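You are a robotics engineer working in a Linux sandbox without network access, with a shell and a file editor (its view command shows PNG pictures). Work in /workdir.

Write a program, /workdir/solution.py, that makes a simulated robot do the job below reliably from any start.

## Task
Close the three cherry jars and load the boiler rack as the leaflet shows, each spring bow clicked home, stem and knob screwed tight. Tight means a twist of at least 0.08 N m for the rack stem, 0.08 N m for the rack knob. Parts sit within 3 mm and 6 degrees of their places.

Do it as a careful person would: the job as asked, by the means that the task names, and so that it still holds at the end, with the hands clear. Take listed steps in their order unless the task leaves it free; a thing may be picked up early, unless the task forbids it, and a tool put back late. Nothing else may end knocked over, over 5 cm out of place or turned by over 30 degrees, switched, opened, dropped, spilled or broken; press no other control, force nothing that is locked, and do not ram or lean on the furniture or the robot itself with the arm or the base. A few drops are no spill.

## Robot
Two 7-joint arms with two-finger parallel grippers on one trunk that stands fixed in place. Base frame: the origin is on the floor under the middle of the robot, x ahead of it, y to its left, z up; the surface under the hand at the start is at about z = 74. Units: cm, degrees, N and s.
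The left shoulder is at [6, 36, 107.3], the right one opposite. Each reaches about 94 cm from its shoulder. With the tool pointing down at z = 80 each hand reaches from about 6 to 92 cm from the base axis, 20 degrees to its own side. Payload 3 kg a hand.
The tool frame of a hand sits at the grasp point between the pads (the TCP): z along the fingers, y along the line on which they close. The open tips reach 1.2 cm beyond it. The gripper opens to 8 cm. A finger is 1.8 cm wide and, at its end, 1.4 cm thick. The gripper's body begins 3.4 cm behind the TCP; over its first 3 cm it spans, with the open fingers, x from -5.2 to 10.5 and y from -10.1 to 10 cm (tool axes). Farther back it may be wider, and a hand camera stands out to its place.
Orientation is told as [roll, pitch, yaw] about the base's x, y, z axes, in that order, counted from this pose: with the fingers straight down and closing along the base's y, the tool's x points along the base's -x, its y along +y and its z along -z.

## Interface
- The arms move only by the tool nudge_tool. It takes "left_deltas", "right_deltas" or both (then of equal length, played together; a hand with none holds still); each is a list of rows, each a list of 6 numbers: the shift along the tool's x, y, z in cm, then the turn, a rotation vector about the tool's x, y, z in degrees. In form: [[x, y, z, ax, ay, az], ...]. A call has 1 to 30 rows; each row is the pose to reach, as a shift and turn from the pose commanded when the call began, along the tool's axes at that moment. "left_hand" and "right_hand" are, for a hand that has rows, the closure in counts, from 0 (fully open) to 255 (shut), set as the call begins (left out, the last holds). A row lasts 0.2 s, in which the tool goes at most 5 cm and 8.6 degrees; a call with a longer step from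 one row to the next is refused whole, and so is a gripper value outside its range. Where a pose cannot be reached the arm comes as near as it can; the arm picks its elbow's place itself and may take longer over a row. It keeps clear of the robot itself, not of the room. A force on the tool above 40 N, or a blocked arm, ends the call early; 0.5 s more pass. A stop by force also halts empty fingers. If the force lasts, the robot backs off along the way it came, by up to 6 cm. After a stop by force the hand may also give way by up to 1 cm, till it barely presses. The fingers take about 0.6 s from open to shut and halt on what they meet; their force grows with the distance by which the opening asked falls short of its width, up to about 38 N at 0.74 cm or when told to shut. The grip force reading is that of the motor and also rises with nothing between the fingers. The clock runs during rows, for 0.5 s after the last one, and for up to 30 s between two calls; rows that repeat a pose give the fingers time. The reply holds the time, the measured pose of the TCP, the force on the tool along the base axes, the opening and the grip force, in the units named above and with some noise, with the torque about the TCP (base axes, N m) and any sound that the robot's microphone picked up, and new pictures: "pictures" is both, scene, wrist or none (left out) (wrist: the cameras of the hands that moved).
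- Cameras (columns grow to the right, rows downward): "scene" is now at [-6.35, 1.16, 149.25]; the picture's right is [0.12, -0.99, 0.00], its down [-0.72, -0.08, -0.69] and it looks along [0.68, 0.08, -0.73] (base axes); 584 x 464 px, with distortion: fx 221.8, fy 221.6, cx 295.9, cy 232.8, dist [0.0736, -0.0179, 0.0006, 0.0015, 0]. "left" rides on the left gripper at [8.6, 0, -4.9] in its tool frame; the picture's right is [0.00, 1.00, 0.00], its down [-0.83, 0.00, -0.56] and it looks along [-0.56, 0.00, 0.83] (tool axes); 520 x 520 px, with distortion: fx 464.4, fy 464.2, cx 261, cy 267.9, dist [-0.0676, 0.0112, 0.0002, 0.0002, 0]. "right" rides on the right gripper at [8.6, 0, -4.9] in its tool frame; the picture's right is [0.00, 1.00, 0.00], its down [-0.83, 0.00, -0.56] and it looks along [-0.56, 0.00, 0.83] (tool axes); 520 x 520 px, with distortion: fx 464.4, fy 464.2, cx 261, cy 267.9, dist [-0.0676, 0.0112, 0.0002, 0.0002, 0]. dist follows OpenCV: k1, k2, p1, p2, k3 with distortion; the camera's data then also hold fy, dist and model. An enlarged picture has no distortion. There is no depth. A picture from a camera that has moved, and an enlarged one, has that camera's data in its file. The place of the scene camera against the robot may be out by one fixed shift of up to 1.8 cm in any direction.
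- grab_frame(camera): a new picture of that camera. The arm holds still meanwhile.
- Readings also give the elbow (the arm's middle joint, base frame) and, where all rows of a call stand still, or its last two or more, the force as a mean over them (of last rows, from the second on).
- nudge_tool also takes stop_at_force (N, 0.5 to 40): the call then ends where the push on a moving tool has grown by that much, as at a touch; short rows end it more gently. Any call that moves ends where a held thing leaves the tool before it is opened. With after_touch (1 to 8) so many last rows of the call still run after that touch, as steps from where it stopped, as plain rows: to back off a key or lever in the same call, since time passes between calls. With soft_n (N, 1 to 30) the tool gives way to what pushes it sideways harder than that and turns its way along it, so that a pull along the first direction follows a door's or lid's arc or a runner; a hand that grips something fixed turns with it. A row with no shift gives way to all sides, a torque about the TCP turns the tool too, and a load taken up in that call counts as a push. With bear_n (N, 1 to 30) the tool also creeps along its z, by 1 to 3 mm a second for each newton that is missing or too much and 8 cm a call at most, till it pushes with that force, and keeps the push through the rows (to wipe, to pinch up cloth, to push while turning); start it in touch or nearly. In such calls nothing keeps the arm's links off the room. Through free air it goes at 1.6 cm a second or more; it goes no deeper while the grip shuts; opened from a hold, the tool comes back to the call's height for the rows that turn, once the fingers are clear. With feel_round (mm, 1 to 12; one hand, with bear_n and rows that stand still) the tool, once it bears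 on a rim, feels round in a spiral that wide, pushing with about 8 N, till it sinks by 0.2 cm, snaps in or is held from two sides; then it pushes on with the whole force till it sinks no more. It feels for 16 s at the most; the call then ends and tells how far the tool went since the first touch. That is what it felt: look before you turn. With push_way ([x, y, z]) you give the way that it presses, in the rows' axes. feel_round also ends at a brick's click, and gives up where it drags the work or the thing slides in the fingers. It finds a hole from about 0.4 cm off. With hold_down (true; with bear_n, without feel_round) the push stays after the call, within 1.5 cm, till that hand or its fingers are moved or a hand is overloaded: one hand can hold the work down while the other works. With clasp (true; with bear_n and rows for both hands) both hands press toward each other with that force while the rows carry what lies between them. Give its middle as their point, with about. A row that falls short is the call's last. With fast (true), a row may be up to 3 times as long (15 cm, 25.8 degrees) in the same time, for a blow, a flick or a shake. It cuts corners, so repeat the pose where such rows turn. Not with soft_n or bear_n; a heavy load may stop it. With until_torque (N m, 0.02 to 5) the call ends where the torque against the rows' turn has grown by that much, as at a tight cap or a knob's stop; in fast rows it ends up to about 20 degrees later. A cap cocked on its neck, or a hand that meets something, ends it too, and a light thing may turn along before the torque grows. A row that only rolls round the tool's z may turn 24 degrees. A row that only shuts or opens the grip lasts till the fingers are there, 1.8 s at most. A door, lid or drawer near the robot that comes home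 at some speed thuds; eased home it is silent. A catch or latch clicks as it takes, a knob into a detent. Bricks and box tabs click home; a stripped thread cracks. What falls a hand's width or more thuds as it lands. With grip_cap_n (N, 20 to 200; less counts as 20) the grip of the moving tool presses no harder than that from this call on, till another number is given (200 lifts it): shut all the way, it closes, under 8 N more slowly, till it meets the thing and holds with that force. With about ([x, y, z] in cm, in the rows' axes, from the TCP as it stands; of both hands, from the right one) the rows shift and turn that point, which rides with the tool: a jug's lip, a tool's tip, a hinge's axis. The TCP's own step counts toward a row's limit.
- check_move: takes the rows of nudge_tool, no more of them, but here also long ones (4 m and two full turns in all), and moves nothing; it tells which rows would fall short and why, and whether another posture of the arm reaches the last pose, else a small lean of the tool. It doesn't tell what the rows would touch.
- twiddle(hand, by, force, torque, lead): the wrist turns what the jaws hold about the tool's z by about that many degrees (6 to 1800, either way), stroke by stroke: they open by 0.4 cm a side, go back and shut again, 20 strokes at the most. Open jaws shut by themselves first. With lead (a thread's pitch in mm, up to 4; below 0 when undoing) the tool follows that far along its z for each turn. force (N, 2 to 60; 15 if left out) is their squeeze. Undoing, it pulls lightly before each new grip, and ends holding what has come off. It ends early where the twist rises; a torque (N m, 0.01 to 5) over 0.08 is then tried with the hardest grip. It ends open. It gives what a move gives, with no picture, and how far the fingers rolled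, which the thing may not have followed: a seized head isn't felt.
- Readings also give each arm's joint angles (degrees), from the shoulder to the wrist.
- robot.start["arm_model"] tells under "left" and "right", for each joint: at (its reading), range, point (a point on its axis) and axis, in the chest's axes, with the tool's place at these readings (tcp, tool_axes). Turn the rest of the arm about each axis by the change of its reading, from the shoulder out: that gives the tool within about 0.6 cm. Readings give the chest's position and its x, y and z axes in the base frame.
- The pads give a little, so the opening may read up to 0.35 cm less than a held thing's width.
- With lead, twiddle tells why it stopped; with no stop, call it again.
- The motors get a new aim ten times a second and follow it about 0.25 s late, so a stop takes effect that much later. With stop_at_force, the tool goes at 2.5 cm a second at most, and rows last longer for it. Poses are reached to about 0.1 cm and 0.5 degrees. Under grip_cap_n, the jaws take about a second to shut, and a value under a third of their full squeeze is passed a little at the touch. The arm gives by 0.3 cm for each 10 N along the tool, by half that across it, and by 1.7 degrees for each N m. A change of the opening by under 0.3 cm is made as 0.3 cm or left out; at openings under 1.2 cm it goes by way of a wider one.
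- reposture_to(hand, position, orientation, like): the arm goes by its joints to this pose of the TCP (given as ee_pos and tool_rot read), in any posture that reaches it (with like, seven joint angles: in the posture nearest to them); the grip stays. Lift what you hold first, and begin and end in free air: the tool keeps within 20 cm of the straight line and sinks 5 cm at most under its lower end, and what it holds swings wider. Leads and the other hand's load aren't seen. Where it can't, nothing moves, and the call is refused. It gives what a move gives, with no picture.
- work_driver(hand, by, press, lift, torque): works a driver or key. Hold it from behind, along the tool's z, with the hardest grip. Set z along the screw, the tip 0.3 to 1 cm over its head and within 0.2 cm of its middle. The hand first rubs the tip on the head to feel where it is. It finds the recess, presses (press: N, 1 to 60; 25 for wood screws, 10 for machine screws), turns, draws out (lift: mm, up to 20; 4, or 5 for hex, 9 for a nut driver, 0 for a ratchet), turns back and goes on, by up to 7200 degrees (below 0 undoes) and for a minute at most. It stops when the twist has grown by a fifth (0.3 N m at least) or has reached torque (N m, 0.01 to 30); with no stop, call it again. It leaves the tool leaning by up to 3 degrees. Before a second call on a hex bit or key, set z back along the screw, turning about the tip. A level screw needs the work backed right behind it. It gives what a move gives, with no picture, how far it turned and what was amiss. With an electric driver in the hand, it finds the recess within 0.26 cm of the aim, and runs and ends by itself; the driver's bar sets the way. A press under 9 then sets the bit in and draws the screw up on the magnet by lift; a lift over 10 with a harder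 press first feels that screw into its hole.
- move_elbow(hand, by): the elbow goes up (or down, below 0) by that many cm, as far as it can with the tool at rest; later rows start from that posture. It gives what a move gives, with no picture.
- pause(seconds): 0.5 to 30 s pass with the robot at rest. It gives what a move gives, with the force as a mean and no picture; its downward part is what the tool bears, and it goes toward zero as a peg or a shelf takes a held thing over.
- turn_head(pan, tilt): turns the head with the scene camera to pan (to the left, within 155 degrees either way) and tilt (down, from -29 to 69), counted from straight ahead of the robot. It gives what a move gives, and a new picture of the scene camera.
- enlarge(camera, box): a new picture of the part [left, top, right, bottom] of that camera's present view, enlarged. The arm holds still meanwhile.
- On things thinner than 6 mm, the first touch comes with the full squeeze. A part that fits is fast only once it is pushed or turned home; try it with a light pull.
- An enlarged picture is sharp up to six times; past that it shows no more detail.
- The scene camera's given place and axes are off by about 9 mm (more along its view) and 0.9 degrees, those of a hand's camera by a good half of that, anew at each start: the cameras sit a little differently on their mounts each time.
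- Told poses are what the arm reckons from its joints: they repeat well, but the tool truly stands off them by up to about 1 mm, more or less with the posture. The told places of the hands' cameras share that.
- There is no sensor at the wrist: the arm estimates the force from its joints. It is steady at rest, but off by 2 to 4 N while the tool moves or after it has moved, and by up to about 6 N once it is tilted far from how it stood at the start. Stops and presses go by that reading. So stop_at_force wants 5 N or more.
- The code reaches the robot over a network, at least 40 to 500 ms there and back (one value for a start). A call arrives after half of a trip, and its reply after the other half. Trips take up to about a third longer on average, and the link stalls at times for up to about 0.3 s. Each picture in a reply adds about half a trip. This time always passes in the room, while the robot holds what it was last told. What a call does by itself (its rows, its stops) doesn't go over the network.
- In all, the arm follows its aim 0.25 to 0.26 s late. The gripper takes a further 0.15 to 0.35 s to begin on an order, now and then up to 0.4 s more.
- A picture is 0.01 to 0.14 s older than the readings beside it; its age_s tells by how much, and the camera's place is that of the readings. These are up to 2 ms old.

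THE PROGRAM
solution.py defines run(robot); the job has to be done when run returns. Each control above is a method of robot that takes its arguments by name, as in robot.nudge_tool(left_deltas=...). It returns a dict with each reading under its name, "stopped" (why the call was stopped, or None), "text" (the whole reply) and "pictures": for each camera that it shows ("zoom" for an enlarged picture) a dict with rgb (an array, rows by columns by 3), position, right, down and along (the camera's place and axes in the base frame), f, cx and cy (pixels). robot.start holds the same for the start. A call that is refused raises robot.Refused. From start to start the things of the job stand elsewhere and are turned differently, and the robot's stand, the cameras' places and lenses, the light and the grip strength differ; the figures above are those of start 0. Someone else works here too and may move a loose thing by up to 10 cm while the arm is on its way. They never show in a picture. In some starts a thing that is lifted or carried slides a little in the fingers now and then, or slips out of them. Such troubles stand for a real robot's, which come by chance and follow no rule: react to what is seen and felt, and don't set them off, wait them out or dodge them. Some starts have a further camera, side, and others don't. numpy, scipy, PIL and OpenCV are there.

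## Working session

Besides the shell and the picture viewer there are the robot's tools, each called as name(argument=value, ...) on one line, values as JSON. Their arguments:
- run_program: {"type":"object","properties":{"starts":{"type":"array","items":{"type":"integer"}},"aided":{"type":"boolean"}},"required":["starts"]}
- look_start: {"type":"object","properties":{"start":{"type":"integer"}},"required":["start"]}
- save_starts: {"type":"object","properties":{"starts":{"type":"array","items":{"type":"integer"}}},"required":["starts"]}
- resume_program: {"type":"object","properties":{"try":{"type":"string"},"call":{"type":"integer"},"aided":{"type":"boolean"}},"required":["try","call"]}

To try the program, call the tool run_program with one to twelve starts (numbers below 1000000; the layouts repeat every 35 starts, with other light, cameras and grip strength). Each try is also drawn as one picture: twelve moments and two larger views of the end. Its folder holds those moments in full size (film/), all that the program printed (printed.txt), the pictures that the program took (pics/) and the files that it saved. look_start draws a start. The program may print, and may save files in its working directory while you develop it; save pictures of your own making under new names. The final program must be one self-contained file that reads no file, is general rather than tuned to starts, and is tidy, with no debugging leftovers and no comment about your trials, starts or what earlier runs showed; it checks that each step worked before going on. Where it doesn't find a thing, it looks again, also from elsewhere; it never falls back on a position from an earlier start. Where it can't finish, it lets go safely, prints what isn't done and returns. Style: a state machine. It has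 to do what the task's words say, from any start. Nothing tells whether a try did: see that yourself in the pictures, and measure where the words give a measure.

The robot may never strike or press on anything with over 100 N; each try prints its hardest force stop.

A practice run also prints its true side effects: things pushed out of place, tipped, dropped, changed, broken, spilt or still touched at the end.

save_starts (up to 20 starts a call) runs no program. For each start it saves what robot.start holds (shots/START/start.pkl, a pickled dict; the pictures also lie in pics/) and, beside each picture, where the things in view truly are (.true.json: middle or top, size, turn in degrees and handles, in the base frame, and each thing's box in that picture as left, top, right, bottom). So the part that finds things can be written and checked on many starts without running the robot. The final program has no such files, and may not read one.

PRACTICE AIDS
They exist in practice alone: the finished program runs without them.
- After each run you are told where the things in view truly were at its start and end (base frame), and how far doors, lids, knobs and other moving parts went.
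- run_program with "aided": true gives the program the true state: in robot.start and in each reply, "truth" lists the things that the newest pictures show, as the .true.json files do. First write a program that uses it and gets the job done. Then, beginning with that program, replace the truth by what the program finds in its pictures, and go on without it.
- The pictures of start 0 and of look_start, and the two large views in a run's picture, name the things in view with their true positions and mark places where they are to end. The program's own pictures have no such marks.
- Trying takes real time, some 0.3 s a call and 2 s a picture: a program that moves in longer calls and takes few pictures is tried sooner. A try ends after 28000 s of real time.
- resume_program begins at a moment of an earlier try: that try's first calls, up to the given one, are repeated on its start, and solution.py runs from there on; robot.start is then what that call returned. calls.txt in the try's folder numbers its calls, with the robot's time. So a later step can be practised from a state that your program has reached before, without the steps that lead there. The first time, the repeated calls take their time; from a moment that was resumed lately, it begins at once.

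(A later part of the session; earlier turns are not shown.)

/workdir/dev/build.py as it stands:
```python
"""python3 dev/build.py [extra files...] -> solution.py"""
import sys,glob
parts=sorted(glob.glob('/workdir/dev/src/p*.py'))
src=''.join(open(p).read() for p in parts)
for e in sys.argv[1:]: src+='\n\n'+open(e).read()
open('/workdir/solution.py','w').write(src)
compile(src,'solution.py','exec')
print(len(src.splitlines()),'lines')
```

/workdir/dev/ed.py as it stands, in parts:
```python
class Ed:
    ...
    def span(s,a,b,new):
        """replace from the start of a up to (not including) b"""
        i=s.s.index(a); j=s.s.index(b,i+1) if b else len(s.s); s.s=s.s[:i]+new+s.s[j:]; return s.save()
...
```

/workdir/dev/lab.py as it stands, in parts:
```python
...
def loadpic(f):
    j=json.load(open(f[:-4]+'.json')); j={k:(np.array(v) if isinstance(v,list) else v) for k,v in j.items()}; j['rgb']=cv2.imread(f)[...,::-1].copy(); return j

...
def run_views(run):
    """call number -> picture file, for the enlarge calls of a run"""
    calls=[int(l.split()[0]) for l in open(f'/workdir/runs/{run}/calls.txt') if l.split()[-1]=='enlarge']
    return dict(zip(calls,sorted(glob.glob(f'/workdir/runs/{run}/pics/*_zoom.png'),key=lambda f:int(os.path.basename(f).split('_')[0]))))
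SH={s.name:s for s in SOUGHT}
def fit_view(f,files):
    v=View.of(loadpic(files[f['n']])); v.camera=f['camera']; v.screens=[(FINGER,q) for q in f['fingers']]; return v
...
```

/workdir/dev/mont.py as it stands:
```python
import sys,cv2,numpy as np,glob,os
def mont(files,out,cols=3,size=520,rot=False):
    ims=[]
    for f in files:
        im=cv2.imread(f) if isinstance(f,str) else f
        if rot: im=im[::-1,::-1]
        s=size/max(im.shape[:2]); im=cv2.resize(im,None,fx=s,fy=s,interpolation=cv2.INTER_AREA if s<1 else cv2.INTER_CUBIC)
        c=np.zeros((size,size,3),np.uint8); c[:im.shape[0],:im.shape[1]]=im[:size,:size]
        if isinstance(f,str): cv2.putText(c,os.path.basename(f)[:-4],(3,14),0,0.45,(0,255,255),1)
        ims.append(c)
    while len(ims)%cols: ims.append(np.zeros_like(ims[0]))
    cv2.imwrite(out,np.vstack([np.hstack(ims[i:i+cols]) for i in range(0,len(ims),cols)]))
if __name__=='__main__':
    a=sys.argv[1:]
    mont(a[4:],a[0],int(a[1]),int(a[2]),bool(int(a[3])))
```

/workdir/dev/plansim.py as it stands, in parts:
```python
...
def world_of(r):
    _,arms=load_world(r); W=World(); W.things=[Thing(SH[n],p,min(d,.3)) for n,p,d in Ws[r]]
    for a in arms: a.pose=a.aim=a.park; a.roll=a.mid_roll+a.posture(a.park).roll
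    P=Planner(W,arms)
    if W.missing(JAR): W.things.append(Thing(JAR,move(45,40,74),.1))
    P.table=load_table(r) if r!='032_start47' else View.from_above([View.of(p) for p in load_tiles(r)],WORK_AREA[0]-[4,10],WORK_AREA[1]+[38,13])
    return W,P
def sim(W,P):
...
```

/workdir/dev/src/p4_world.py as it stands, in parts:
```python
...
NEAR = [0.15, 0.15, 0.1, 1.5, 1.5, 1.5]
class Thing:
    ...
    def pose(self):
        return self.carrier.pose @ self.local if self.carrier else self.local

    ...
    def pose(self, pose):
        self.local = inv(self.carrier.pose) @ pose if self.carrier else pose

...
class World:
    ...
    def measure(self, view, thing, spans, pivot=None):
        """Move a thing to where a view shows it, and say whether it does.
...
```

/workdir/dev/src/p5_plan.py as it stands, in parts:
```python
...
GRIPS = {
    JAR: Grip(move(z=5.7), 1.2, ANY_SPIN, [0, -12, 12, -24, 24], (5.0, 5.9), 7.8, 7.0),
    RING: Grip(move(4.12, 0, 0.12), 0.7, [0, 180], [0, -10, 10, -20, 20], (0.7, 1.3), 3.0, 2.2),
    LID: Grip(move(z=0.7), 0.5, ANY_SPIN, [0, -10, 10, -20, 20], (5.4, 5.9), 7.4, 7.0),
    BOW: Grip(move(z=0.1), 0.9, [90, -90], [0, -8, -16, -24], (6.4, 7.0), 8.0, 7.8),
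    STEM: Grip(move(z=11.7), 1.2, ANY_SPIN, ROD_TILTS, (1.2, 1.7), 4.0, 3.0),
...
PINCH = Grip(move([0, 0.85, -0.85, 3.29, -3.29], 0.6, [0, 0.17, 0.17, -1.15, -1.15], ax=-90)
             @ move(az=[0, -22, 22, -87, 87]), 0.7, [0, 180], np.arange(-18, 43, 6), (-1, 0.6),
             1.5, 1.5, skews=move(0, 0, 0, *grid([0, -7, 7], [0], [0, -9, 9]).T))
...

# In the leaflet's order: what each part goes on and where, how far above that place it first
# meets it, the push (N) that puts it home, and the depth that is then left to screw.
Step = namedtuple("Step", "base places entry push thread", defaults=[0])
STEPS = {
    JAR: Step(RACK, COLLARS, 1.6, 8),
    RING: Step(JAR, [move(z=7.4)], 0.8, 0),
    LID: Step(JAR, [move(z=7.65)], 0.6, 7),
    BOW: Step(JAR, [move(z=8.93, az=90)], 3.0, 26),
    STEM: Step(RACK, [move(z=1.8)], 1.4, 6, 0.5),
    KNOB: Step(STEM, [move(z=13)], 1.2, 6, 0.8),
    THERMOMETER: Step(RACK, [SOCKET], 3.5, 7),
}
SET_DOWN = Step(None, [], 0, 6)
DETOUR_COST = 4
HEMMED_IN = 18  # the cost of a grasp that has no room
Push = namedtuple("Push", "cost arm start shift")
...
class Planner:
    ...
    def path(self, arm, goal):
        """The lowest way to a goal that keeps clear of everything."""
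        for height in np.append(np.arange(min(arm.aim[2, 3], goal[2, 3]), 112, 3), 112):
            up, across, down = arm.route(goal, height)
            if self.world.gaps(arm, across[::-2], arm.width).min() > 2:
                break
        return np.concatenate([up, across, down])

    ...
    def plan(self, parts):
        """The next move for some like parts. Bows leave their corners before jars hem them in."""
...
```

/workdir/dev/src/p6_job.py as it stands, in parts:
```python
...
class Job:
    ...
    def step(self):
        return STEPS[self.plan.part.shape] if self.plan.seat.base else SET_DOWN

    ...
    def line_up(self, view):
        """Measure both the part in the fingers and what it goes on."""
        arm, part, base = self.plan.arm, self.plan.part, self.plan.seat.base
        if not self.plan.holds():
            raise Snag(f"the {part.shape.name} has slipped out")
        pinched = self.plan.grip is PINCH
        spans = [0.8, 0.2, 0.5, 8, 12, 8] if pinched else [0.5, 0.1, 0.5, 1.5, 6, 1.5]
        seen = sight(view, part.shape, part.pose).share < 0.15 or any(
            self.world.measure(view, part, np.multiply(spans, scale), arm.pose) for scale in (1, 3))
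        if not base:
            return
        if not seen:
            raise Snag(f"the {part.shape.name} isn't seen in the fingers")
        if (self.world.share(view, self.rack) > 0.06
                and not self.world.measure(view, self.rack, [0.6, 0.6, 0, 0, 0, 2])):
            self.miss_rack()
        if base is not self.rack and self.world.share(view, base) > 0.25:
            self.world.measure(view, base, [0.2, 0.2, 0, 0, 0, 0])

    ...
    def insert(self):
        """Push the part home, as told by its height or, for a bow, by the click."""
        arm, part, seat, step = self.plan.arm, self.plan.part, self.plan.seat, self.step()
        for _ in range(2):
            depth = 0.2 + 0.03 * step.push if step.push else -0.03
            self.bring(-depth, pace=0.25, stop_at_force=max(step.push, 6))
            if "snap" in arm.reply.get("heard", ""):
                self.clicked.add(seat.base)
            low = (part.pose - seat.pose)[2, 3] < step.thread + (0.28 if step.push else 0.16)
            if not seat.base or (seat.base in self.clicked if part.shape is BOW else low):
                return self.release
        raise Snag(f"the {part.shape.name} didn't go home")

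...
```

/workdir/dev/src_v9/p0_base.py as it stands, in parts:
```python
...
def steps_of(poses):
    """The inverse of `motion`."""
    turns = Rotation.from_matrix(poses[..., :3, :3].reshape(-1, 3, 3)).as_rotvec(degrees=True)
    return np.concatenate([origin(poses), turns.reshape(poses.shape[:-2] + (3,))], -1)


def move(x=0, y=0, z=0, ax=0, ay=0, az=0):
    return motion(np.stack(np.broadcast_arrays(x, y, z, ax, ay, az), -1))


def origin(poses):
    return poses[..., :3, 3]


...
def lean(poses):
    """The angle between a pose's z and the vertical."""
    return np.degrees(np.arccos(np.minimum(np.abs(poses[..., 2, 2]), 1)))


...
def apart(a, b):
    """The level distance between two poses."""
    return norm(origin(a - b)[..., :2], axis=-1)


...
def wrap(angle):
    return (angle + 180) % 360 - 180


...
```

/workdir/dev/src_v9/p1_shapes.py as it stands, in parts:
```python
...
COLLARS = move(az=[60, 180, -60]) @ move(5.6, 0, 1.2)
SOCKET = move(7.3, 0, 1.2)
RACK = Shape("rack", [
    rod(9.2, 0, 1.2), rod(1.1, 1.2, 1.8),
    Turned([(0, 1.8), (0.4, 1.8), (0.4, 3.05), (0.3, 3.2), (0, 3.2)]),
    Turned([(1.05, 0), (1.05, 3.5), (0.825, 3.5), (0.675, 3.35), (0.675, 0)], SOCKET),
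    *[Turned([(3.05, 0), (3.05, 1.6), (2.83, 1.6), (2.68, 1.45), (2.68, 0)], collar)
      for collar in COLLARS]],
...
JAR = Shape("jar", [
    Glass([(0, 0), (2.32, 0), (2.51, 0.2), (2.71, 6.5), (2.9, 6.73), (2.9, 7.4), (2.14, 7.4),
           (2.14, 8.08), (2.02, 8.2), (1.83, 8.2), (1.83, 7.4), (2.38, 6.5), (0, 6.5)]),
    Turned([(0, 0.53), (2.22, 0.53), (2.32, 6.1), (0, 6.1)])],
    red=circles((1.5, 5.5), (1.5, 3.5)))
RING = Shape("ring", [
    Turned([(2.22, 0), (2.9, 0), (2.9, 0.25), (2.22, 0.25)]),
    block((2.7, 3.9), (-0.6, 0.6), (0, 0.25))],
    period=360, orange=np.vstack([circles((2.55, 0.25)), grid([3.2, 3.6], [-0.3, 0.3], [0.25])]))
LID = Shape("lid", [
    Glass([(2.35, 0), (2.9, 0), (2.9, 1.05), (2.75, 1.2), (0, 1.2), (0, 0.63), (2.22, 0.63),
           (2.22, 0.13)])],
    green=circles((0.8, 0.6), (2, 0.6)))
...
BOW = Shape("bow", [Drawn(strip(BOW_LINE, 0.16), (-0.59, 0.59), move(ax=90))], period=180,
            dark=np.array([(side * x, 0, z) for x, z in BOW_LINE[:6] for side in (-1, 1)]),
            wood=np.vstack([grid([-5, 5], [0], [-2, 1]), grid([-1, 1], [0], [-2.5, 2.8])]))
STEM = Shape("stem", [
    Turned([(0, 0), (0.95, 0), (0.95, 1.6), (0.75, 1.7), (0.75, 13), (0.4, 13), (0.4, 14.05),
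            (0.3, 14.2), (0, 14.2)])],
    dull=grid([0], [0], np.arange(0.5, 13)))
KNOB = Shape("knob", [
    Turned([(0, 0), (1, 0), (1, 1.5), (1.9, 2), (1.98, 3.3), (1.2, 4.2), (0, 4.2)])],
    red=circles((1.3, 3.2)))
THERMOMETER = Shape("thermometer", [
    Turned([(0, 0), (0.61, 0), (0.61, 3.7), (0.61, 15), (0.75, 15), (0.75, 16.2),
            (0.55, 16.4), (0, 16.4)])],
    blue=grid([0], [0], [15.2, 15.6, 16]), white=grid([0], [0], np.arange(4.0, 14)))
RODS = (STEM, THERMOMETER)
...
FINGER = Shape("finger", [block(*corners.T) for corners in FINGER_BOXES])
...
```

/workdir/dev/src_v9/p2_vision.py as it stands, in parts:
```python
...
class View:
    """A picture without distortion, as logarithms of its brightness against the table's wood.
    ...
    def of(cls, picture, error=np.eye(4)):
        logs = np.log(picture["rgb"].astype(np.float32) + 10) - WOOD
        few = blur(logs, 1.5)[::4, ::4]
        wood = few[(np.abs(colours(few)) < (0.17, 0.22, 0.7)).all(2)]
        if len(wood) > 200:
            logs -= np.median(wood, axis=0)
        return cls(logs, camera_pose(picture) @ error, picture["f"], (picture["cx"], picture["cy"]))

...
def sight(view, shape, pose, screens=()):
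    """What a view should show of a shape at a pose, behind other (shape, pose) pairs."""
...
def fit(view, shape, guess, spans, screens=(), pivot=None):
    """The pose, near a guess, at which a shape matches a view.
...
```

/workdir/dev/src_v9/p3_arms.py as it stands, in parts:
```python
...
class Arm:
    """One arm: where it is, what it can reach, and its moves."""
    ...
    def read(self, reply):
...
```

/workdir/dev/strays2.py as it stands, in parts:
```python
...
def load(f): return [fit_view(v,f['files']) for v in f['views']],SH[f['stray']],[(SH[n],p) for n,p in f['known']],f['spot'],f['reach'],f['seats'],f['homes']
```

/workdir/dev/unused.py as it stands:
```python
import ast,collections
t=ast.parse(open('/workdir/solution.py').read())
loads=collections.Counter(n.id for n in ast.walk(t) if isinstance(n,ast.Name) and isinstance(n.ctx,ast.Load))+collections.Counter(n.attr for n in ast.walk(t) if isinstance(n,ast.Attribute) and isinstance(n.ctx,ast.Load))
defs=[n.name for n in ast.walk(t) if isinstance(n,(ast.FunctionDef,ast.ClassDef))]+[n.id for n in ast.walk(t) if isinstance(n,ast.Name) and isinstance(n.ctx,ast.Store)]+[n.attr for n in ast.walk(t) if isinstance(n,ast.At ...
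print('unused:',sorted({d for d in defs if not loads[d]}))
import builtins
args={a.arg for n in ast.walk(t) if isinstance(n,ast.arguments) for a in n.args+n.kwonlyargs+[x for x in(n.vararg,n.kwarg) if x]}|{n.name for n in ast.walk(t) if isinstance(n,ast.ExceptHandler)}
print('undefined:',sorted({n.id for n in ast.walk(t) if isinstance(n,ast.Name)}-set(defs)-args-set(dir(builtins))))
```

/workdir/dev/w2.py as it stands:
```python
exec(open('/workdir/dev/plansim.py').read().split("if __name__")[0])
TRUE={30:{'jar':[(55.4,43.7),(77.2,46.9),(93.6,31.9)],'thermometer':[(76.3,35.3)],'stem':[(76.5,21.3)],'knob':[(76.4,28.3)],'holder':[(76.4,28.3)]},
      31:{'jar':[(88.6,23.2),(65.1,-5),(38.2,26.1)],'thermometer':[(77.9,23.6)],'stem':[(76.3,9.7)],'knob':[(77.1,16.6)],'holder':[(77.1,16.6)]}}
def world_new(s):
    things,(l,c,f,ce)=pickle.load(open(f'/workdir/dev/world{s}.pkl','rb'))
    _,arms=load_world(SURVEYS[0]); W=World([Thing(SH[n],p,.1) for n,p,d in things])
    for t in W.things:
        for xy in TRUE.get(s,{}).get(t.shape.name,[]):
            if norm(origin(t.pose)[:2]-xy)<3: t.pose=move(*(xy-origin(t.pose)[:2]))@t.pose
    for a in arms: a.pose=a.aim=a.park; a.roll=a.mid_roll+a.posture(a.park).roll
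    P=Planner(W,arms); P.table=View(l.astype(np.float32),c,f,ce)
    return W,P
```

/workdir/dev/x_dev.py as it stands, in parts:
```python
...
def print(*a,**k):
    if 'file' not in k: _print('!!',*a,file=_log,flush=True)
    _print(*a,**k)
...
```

View /tmp/a.png

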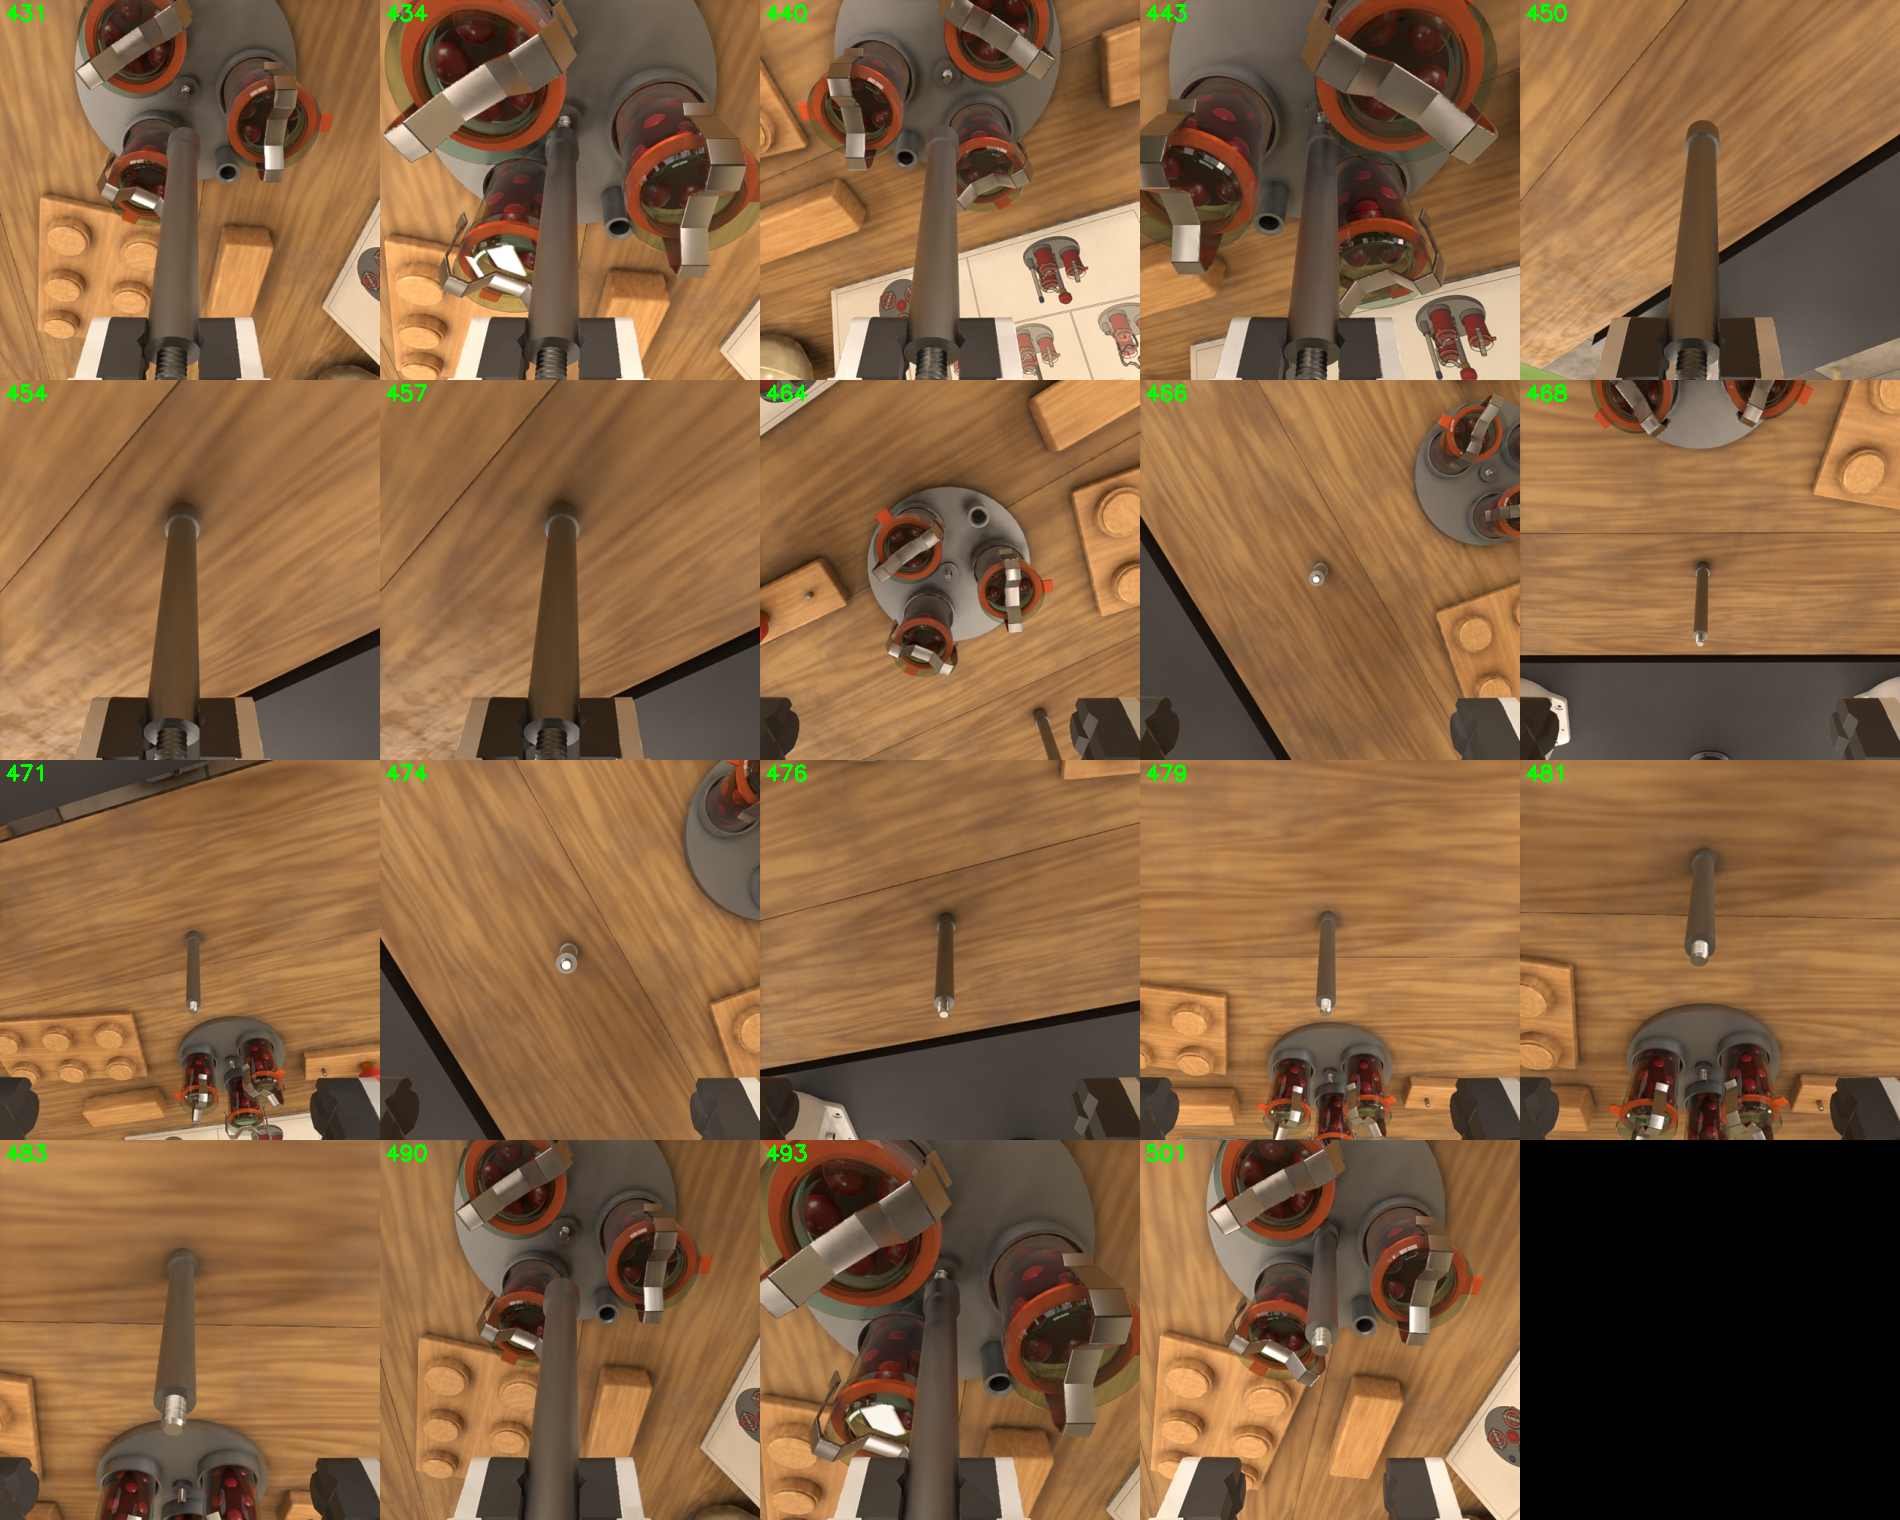

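```bash
cd /workdir; cat > /tmp/s7.py <<'E'
exec(open('/workdir/dev/lab.py').read())
f=run_views('042_start27')
st=pickle.load(open('shots/0/start.pkl','rb'))
class R: start=st
arm=Arm(R,'left')
for n in (431,434,440,443,450,490,493):
    v=View.of(loadpic(f[n])); tool=v.camera@inv(arm.mount)
    v.screens=[(FINGER,tool@move(az=t)@move(y=.72)) for t in (0,180)]
    g=tool@inv(GRIPS[STEM].poses[0,0])
    if n==431: print(steps_of(inv(tool)@fit(v,STEM,g,[1.5,1,1.5,3,3,0],(),tool).pose@inv(g)@tool))
    out=[]
    for dz in np.arange(-1.2,1.3,.2):
        r=fit(v,STEM,tool@move(z=dz)@inv(tool)@g,[1,1,.1,3,3,0],(),tool); d=steps_of(inv(tool)@r.pose@inv(g)@tool)
        out.append('%.2f:%.2f'%(d[2],r.support))
    print(n,origin(tool),' '.join(out))
E
python3 /tmp/s7.py
```

```text
[ 0.37 -0.53  1.15 -0.39  0.25 -0.  ]
431 [60.49  0.55 98.72] -1.19:0.36 -0.99:0.38 -0.79:0.38 -0.57:0.42 -0.37:0.46 -0.18:0.51 0.02:0.54 0.22:0.55 0.41:0.56 0.60:0.57 0.84:0.56 1.05:0.62 1.20:0.63
434 [60.35  0.79 90.67] -1.18:0.48 -0.98:0.49 -0.79:0.49 -0.60:0.50 -0.40:0.50 -0.18:0.54 0.02:0.56 0.22:0.57 0.39:0.59 0.61:0.60 0.86:0.62 1.04:0.67 1.17:0.68
440 [60.36  0.77 99.11] -1.19:0.40 -0.98:0.42 -0.79:0.43 -0.59:0.44 -0.40:0.44 -0.20:0.43 0.02:0.51 0.22:0.52 0.42:0.54 0.59:0.55 0.85:0.56 1.05:0.63 1.18:0.63
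443 [60.35  0.81 90.66] -1.19:0.42 -1.00:0.41 -0.80:0.42 -0.60:0.43 -0.40:0.43 -0.20:0.42 0.02:0.51 0.22:0.50 0.41:0.50 0.61:0.55 0.84:0.59 1.04:0.63 1.18:0.64
450 [36.17 -0.09 99.07] -1.17:0.54 -0.98:0.52 -0.77:0.58 -0.58:0.59 -0.39:0.60 -0.17:0.60 0.01:0.56 0.24:0.60 0.44:0.70 0.63:0.77 0.86:0.76 1.05:0.86 1.18:0.86
490 [60.43  0.63 98.69] -1.17:0.54 -0.97:0.59 -0.78:0.63 -0.59:0.63 -0.41:0.63 -0.22:0.61 -0.02:0.59 0.18:0.56 0.38:0.49 0.58:0.43 0.77:0.41 1.00:0.39 1.19:0.37
493 [60.38  0.61 89.71] -1.16:0.61 -0.96:0.66 -0.78:0.69 -0.60:0.69 -0.42:0.69 -0.23:0.67 -0.03:0.62 0.17:0.58 0.38:0.50 0.59:0.47 0.79:0.44 1.01:0.46 1.20:0.45
```

```bash
cd /workdir; python3 - <<'E'
import sys; sys.path.insert(0,'/workdir/dev'); from ed import Ed
e=Ed('p5')
e.span("# In the leaflet's order","DETOUR_COST = 4",'''# In the leaflet's order: what each part goes on and where, how far above that place it first
# meets it, the push (N) that puts it home, how far short of home that push may seem to end, and
# the depth that is then left to screw.
Step = namedtuple("Step", "base places entry push slack thread", defaults=[0.28, 0])
STEPS = {
    JAR: Step(RACK, COLLARS, 1.6, 8),
    RING: Step(JAR, [move(z=7.4)], 0.8, 0, 0.16),
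    LID: Step(JAR, [move(z=7.65)], 0.6, 7),
    BOW: Step(JAR, [move(z=8.93, az=90)], 3.0, 26),
    STEM: Step(RACK, [move(z=1.8)], 1.4, 6, 0.6, 0.5),
    KNOB: Step(STEM, [move(z=13)], 1.2, 6, 0.28, 0.8),
    THERMOMETER: Step(RACK, [SOCKET], 3.5, 7, 2),
}
SET_DOWN = Step(None, [], 0, 6)
''')
e=Ed('p6')
e.rep("< step.thread + (0.28 if step.push else 0.16)","< step.thread + step.slack")
e.rep('''        pinched = self.plan.grip is PINCH
        spans = [0.8, 0.2, 0.5, 8, 12, 8] if pinched else [0.5, 0.1, 0.5, 1.5, 6, 1.5]
        seen = sight(view, part.shape, part.pose).share < 0.15 or any(
            self.world.measure(view, part, np.multiply(spans, scale), arm.pose) for scale in (1, 3))
''','''        pinched, pivot = self.plan.grip is PINCH, arm.pose
        spans = [0.8, 0.2, 0.5, 8, 12, 8] if pinched else [0.5, 0.1, 0.5, 1.5, 6, 1.5]
        if part.shape in RODS:  # it may slide far along its axis and still look much the same
            pivot, spans[2] = pivot @ move(ay=np.degrees(np.arctan2(*part.local[[0, 2], 2]))), 2.4
        seen = sight(view, part.shape, part.pose).share < 0.15 or any(
            self.world.measure(view, part, np.multiply(spans, scale), pivot) for scale in (1, 3))
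''')
E
cat > /tmp/s8.py <<'E'
exec(open('/workdir/dev/lab.py').read())
runs=sorted(os.path.basename(d) for d in glob.glob('runs/03[6789]_*')+glob.glob('runs/041_*'))[int(sys.argv[1])::2]
for run in runs:
    try: F=pickle.load(open(f'runs/{run}/fits.pkl','rb'))
    except Exception: continue
    files=run_views(run); out=[]
    for f in F:
        if f.get('held') and f['shape'] in('stem','thermometer') and f['state']=='carry':
            v=fit_view(f,files); sh=SH[f['shape']]; scr=[(SH[n],p) for n,p in f['screens']]
            loc=inv(f['pivot'])@f['guess']; ang=np.degrees(np.arctan2(*loc[[0,2],2])); pv=f['pivot']@move(ay=ang)
            sp=np.array([.5,.1,2.4,1.5,6,1.5]); t0=time.time()
            w=fit(v,sh,f['guess'],sp,scr,pv); n=fit(v,sh,f['guess'],np.minimum(sp,NEAR),scr,pv)
            d=lambda p:origin(inv(f['guess'])@p)
            use=w if n.support<=.85*w.support else n
            out.append(f"{f['shape'][0]}{wrap(ang+180):.0f}:{d(w.pose)[2]:.1f}/{n.support/max(w.support,.01):.2f}"+('' if use is n and norm(d(n.pose)-d(f['pose']))<.1 else f"[{'W' if use is w else 'n'} {d(use.pose)} old {d(f['pose'])}]"))
    print(run,' '.join(out),flush=True)
E
python3 /tmp/s8.py 0 > /tmp/o0 & python3 /tmp/s8.py 1 > /tmp/o1; wait; cat /tmp/o0 /tmp/o1
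```

```text
036_start141 
036_start147 s0:-0.0/1.01 s-0:0.0/0.99 t0:0.2/0.97 t-0:0.2/0.98
036_start150 s0:-0.0/1.00 s-0:-0.0/1.00 t0:0.1/0.98 t-1:0.1/0.98 t-1:0.1/0.98 t-1:0.1/0.98
036_start74 s0:0.0/0.99 s1:0.1/0.99 t0:0.0/1.00 t-0:0.0/1.00 t-0:0.0/1.00
037_start141 s0:-0.2/0.98 s-0:0.1/1.01 t0:0.1/0.98 t-0:0.1/0.96
037_start154 s0:-0.2/1.10 s0:-0.0/1.04 t0:0.1/0.95 t-1:0.3/0.96
037_start157 s0:-0.1/0.99 s-0:-0.1/0.99 t0:0.2/0.98 t-1:0.1/0.99
037_start178 s0:0.0/1.00 s-0:-0.0/0.99 t0:0.2/0.92 t-0:0.1/0.98
038_start176 
038_start179 s0:0.0/1.00 s-0:0.2/1.00 t0:0.1/0.98 t-0:0.1/0.98
038_start183 s0:-0.2/1.00 s-0:-0.0/1.00 t0:0.1/0.97 t-0:0.1/0.98
038_start189 s0:-0.1/1.09 s0:-0.5/1.21
041_start210 s90:0.3/1.05 s91:-0.1/0.99 s0:-0.1/1.00 s0:-0.1/1.00 t0:0.2/0.92 t-0:0.2/0.93
041_start215 s60:0.5/0.63[W [-0.01 -2.88  0.5 ] old [-0.01 -2.87  0.5 ]] s49:0.0/1.01 s0:-0.8/1.16 s0:-0.4/1.03 t60:-0.1/0.99 t60:-0.1/0.98 t0:0.2/0.95 t0:0.2/0.96
041_start227 s-120:-0.3/0.91 s-121:-0.2/0.90 s0:-0.2/0.99 s0:-0.1/0.99
036_start142 s0:-0.1/0.99 s0:-0.0/0.99 t0:0.1/0.98 t-1:0.1/0.98
036_start148 s0:-0.1/0.99 s1:0.1/0.98 t0:0.2/0.94 t0:0.2/0.96
036_start153 s0:-0.1/1.01 s0:-0.0/1.00 t0:0.1/0.97 t-0:0.0/1.00
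036_start89 s0:0.0/1.00 s-0:0.1/1.00 t0:0.2/0.97 t-0:0.2/0.97
037_start150 s0:-0.1/0.99 s-0:-0.0/1.07 t0:0.2/1.00 t-1:0.3/0.98
037_start156 s0:0.0/0.99 s-0:0.1/0.98 t0:0.0/0.99 t-0:0.1/1.00
037_start158 s0:-0.2/1.06 s0:-0.0/0.99 t0:0.1/0.95 t-0:0.1/0.95
037_start5 s0:-0.1/0.99 s0:-0.1/0.99 t0:0.3/0.94 t-0:0.2/0.96
038_start177 s-120:-0.1/1.01 s-120:-0.0/1.03 s0:-0.2/1.04 s0:-0.1/1.07 t0:0.1/0.97 t-1:0.2/0.97
038_start182 
038_start188 s0:-0.0/1.00 s0:0.0/1.00 t90:1.0/0.66[W [-0.09 -0.39  1.03] old [-0.01  0.35  0.06]] t96:0.3/0.93 t30:-0.7/1.36 t30:-0.0/0.99
038_start192 
041_start213 
041_start224 s60:0.2/1.26 s60:0.0/1.01 s60:-0.0/0.92 s60:-0.0/0.92 s0:-0.1/0.98 s0:-0.1/1.00 t90:0.5/1.06 t91:0.5/0.97 t0:-0.0/0.96 t-0:0.0/0.97
041_start233 s-120:-0.0/0.99 s-121:-0.1/1.03 s0:-0.1/0.99 s-0:-0.0/1.00 t-90:0.3/0.87[n [ 0.01 -0.06  0.06] old [ 0.01 -0.03  0.15]] t-88:0.1/0.99 t0:0.2/0.97 t0:0.1/0.99
```

```bash
cd /workdir; python3 - <<'E'
import sys; sys.path.insert(0,'/workdir/dev'); from ed import Ed
e=Ed('p6')
e.rep('''        if self.step().thread and lean(arm.pose) < 2 and apart(arm.pose, part.pose) < 0.2:
            return self.tighten
''','''        in_line = lean(arm.pose) < 2 and apart(arm.pose, part.pose) < 0.2
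        if self.step().thread and in_line and (arm.pose - part.pose @ self.plan.grasp)[2, 3] < 0.6:
            return self.tighten
''')
E
cat > /tmp/ps.py <<'E'
exec(open('/workdir/dev/w2.py').read())
L=[s for s in SURVEYS]+[25,26,27,28,29,32]
for r in L[int(sys.argv[1])::2]:
    W,P=world_of(r) if isinstance(r,str) else world_new(r)
    print(str(r)[-2:],sim(W,P).replace(' rL4','').replace(' rR4',''),flush=True)
E
(python3 /tmp/ps.py 0 > /tmp/o0 2>&1 &  python3 /tmp/ps.py 1 > /tmp/o1 2>&1; wait); sort /tmp/o0 /tmp/o1
```

```text
Still running in the background as job /tmp/bash_jobs.1000/19c9514ea87f (pid 27401).
```

```bash
sort /tmp/o0 /tmp/o1
```

```text
25 [bR>36,12]8/12/10 rL7  (45s)
26 [bR>56,8]6/10 rL5/20  (74s)
27 [bR>68,-44]7/18 [bR>40,32]6  (58s)
29 [bR>40,16]7 rL5/20 rR5/10 tL5/30  (60s)
35 [bL>35,-23]6  (117s)
36 [bR>40,23]6/7 [bR>67,-35]8/6  (113s)
37 [bR>36,-28]10/36 [bR>67,-3]5 rR8/10  (115s)
38 [bR>63,-43]8/6 [bL>36,-8]6  (142s)
39 rL4 rL5 rR8/20  (110s)
40 [bR>68,-40]8/7 [bR>36,27]9/7  (177s)
41 rL4  (95s)
42 [bR>36,20]9/14 [bL>36,-16]9/18  (128s)
43 rL4 rR5/10 bR4  (95s)
44 [bR>40,23]6 tL4/30  (87s)
45 [bR>67,-40]11/42 jL4/24  (74s)
46 [bR>55,0]6 rR5/10 rR6/10 tL4/30  (50s)
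47 rL4 rR5/10 rR5/10 [bR>51,16]8/12  (64s)
48 [bR>68,-40]6/10  (63s)
49 rL4  (74s)
50 [bL>35,-23]5 rL5/10  (74s)
51 [bR>67,-44]9/10  (81s)
52 [bL>35,-23]6 rR5/10 bR5  (86s)
53 [bR>35,-15]8/12/10 rR5/10 rR5/10  (40s)
54 [bR>64,-3]5/10 rR5/10  (57s)
```

```bash
cd /workdir; sort /tmp/o0 /tmp/o1 | grep -E "^(28|32)"; python3 dev/build.py; python3 dev/unused.py; awk 'length>100' solution.py; cp solution.py dev/final_c.py; python3 dev/build.py dev/x_dev.py
```

```text
2220 lines
unused: ['_']
undefined: []
2306 lines
```

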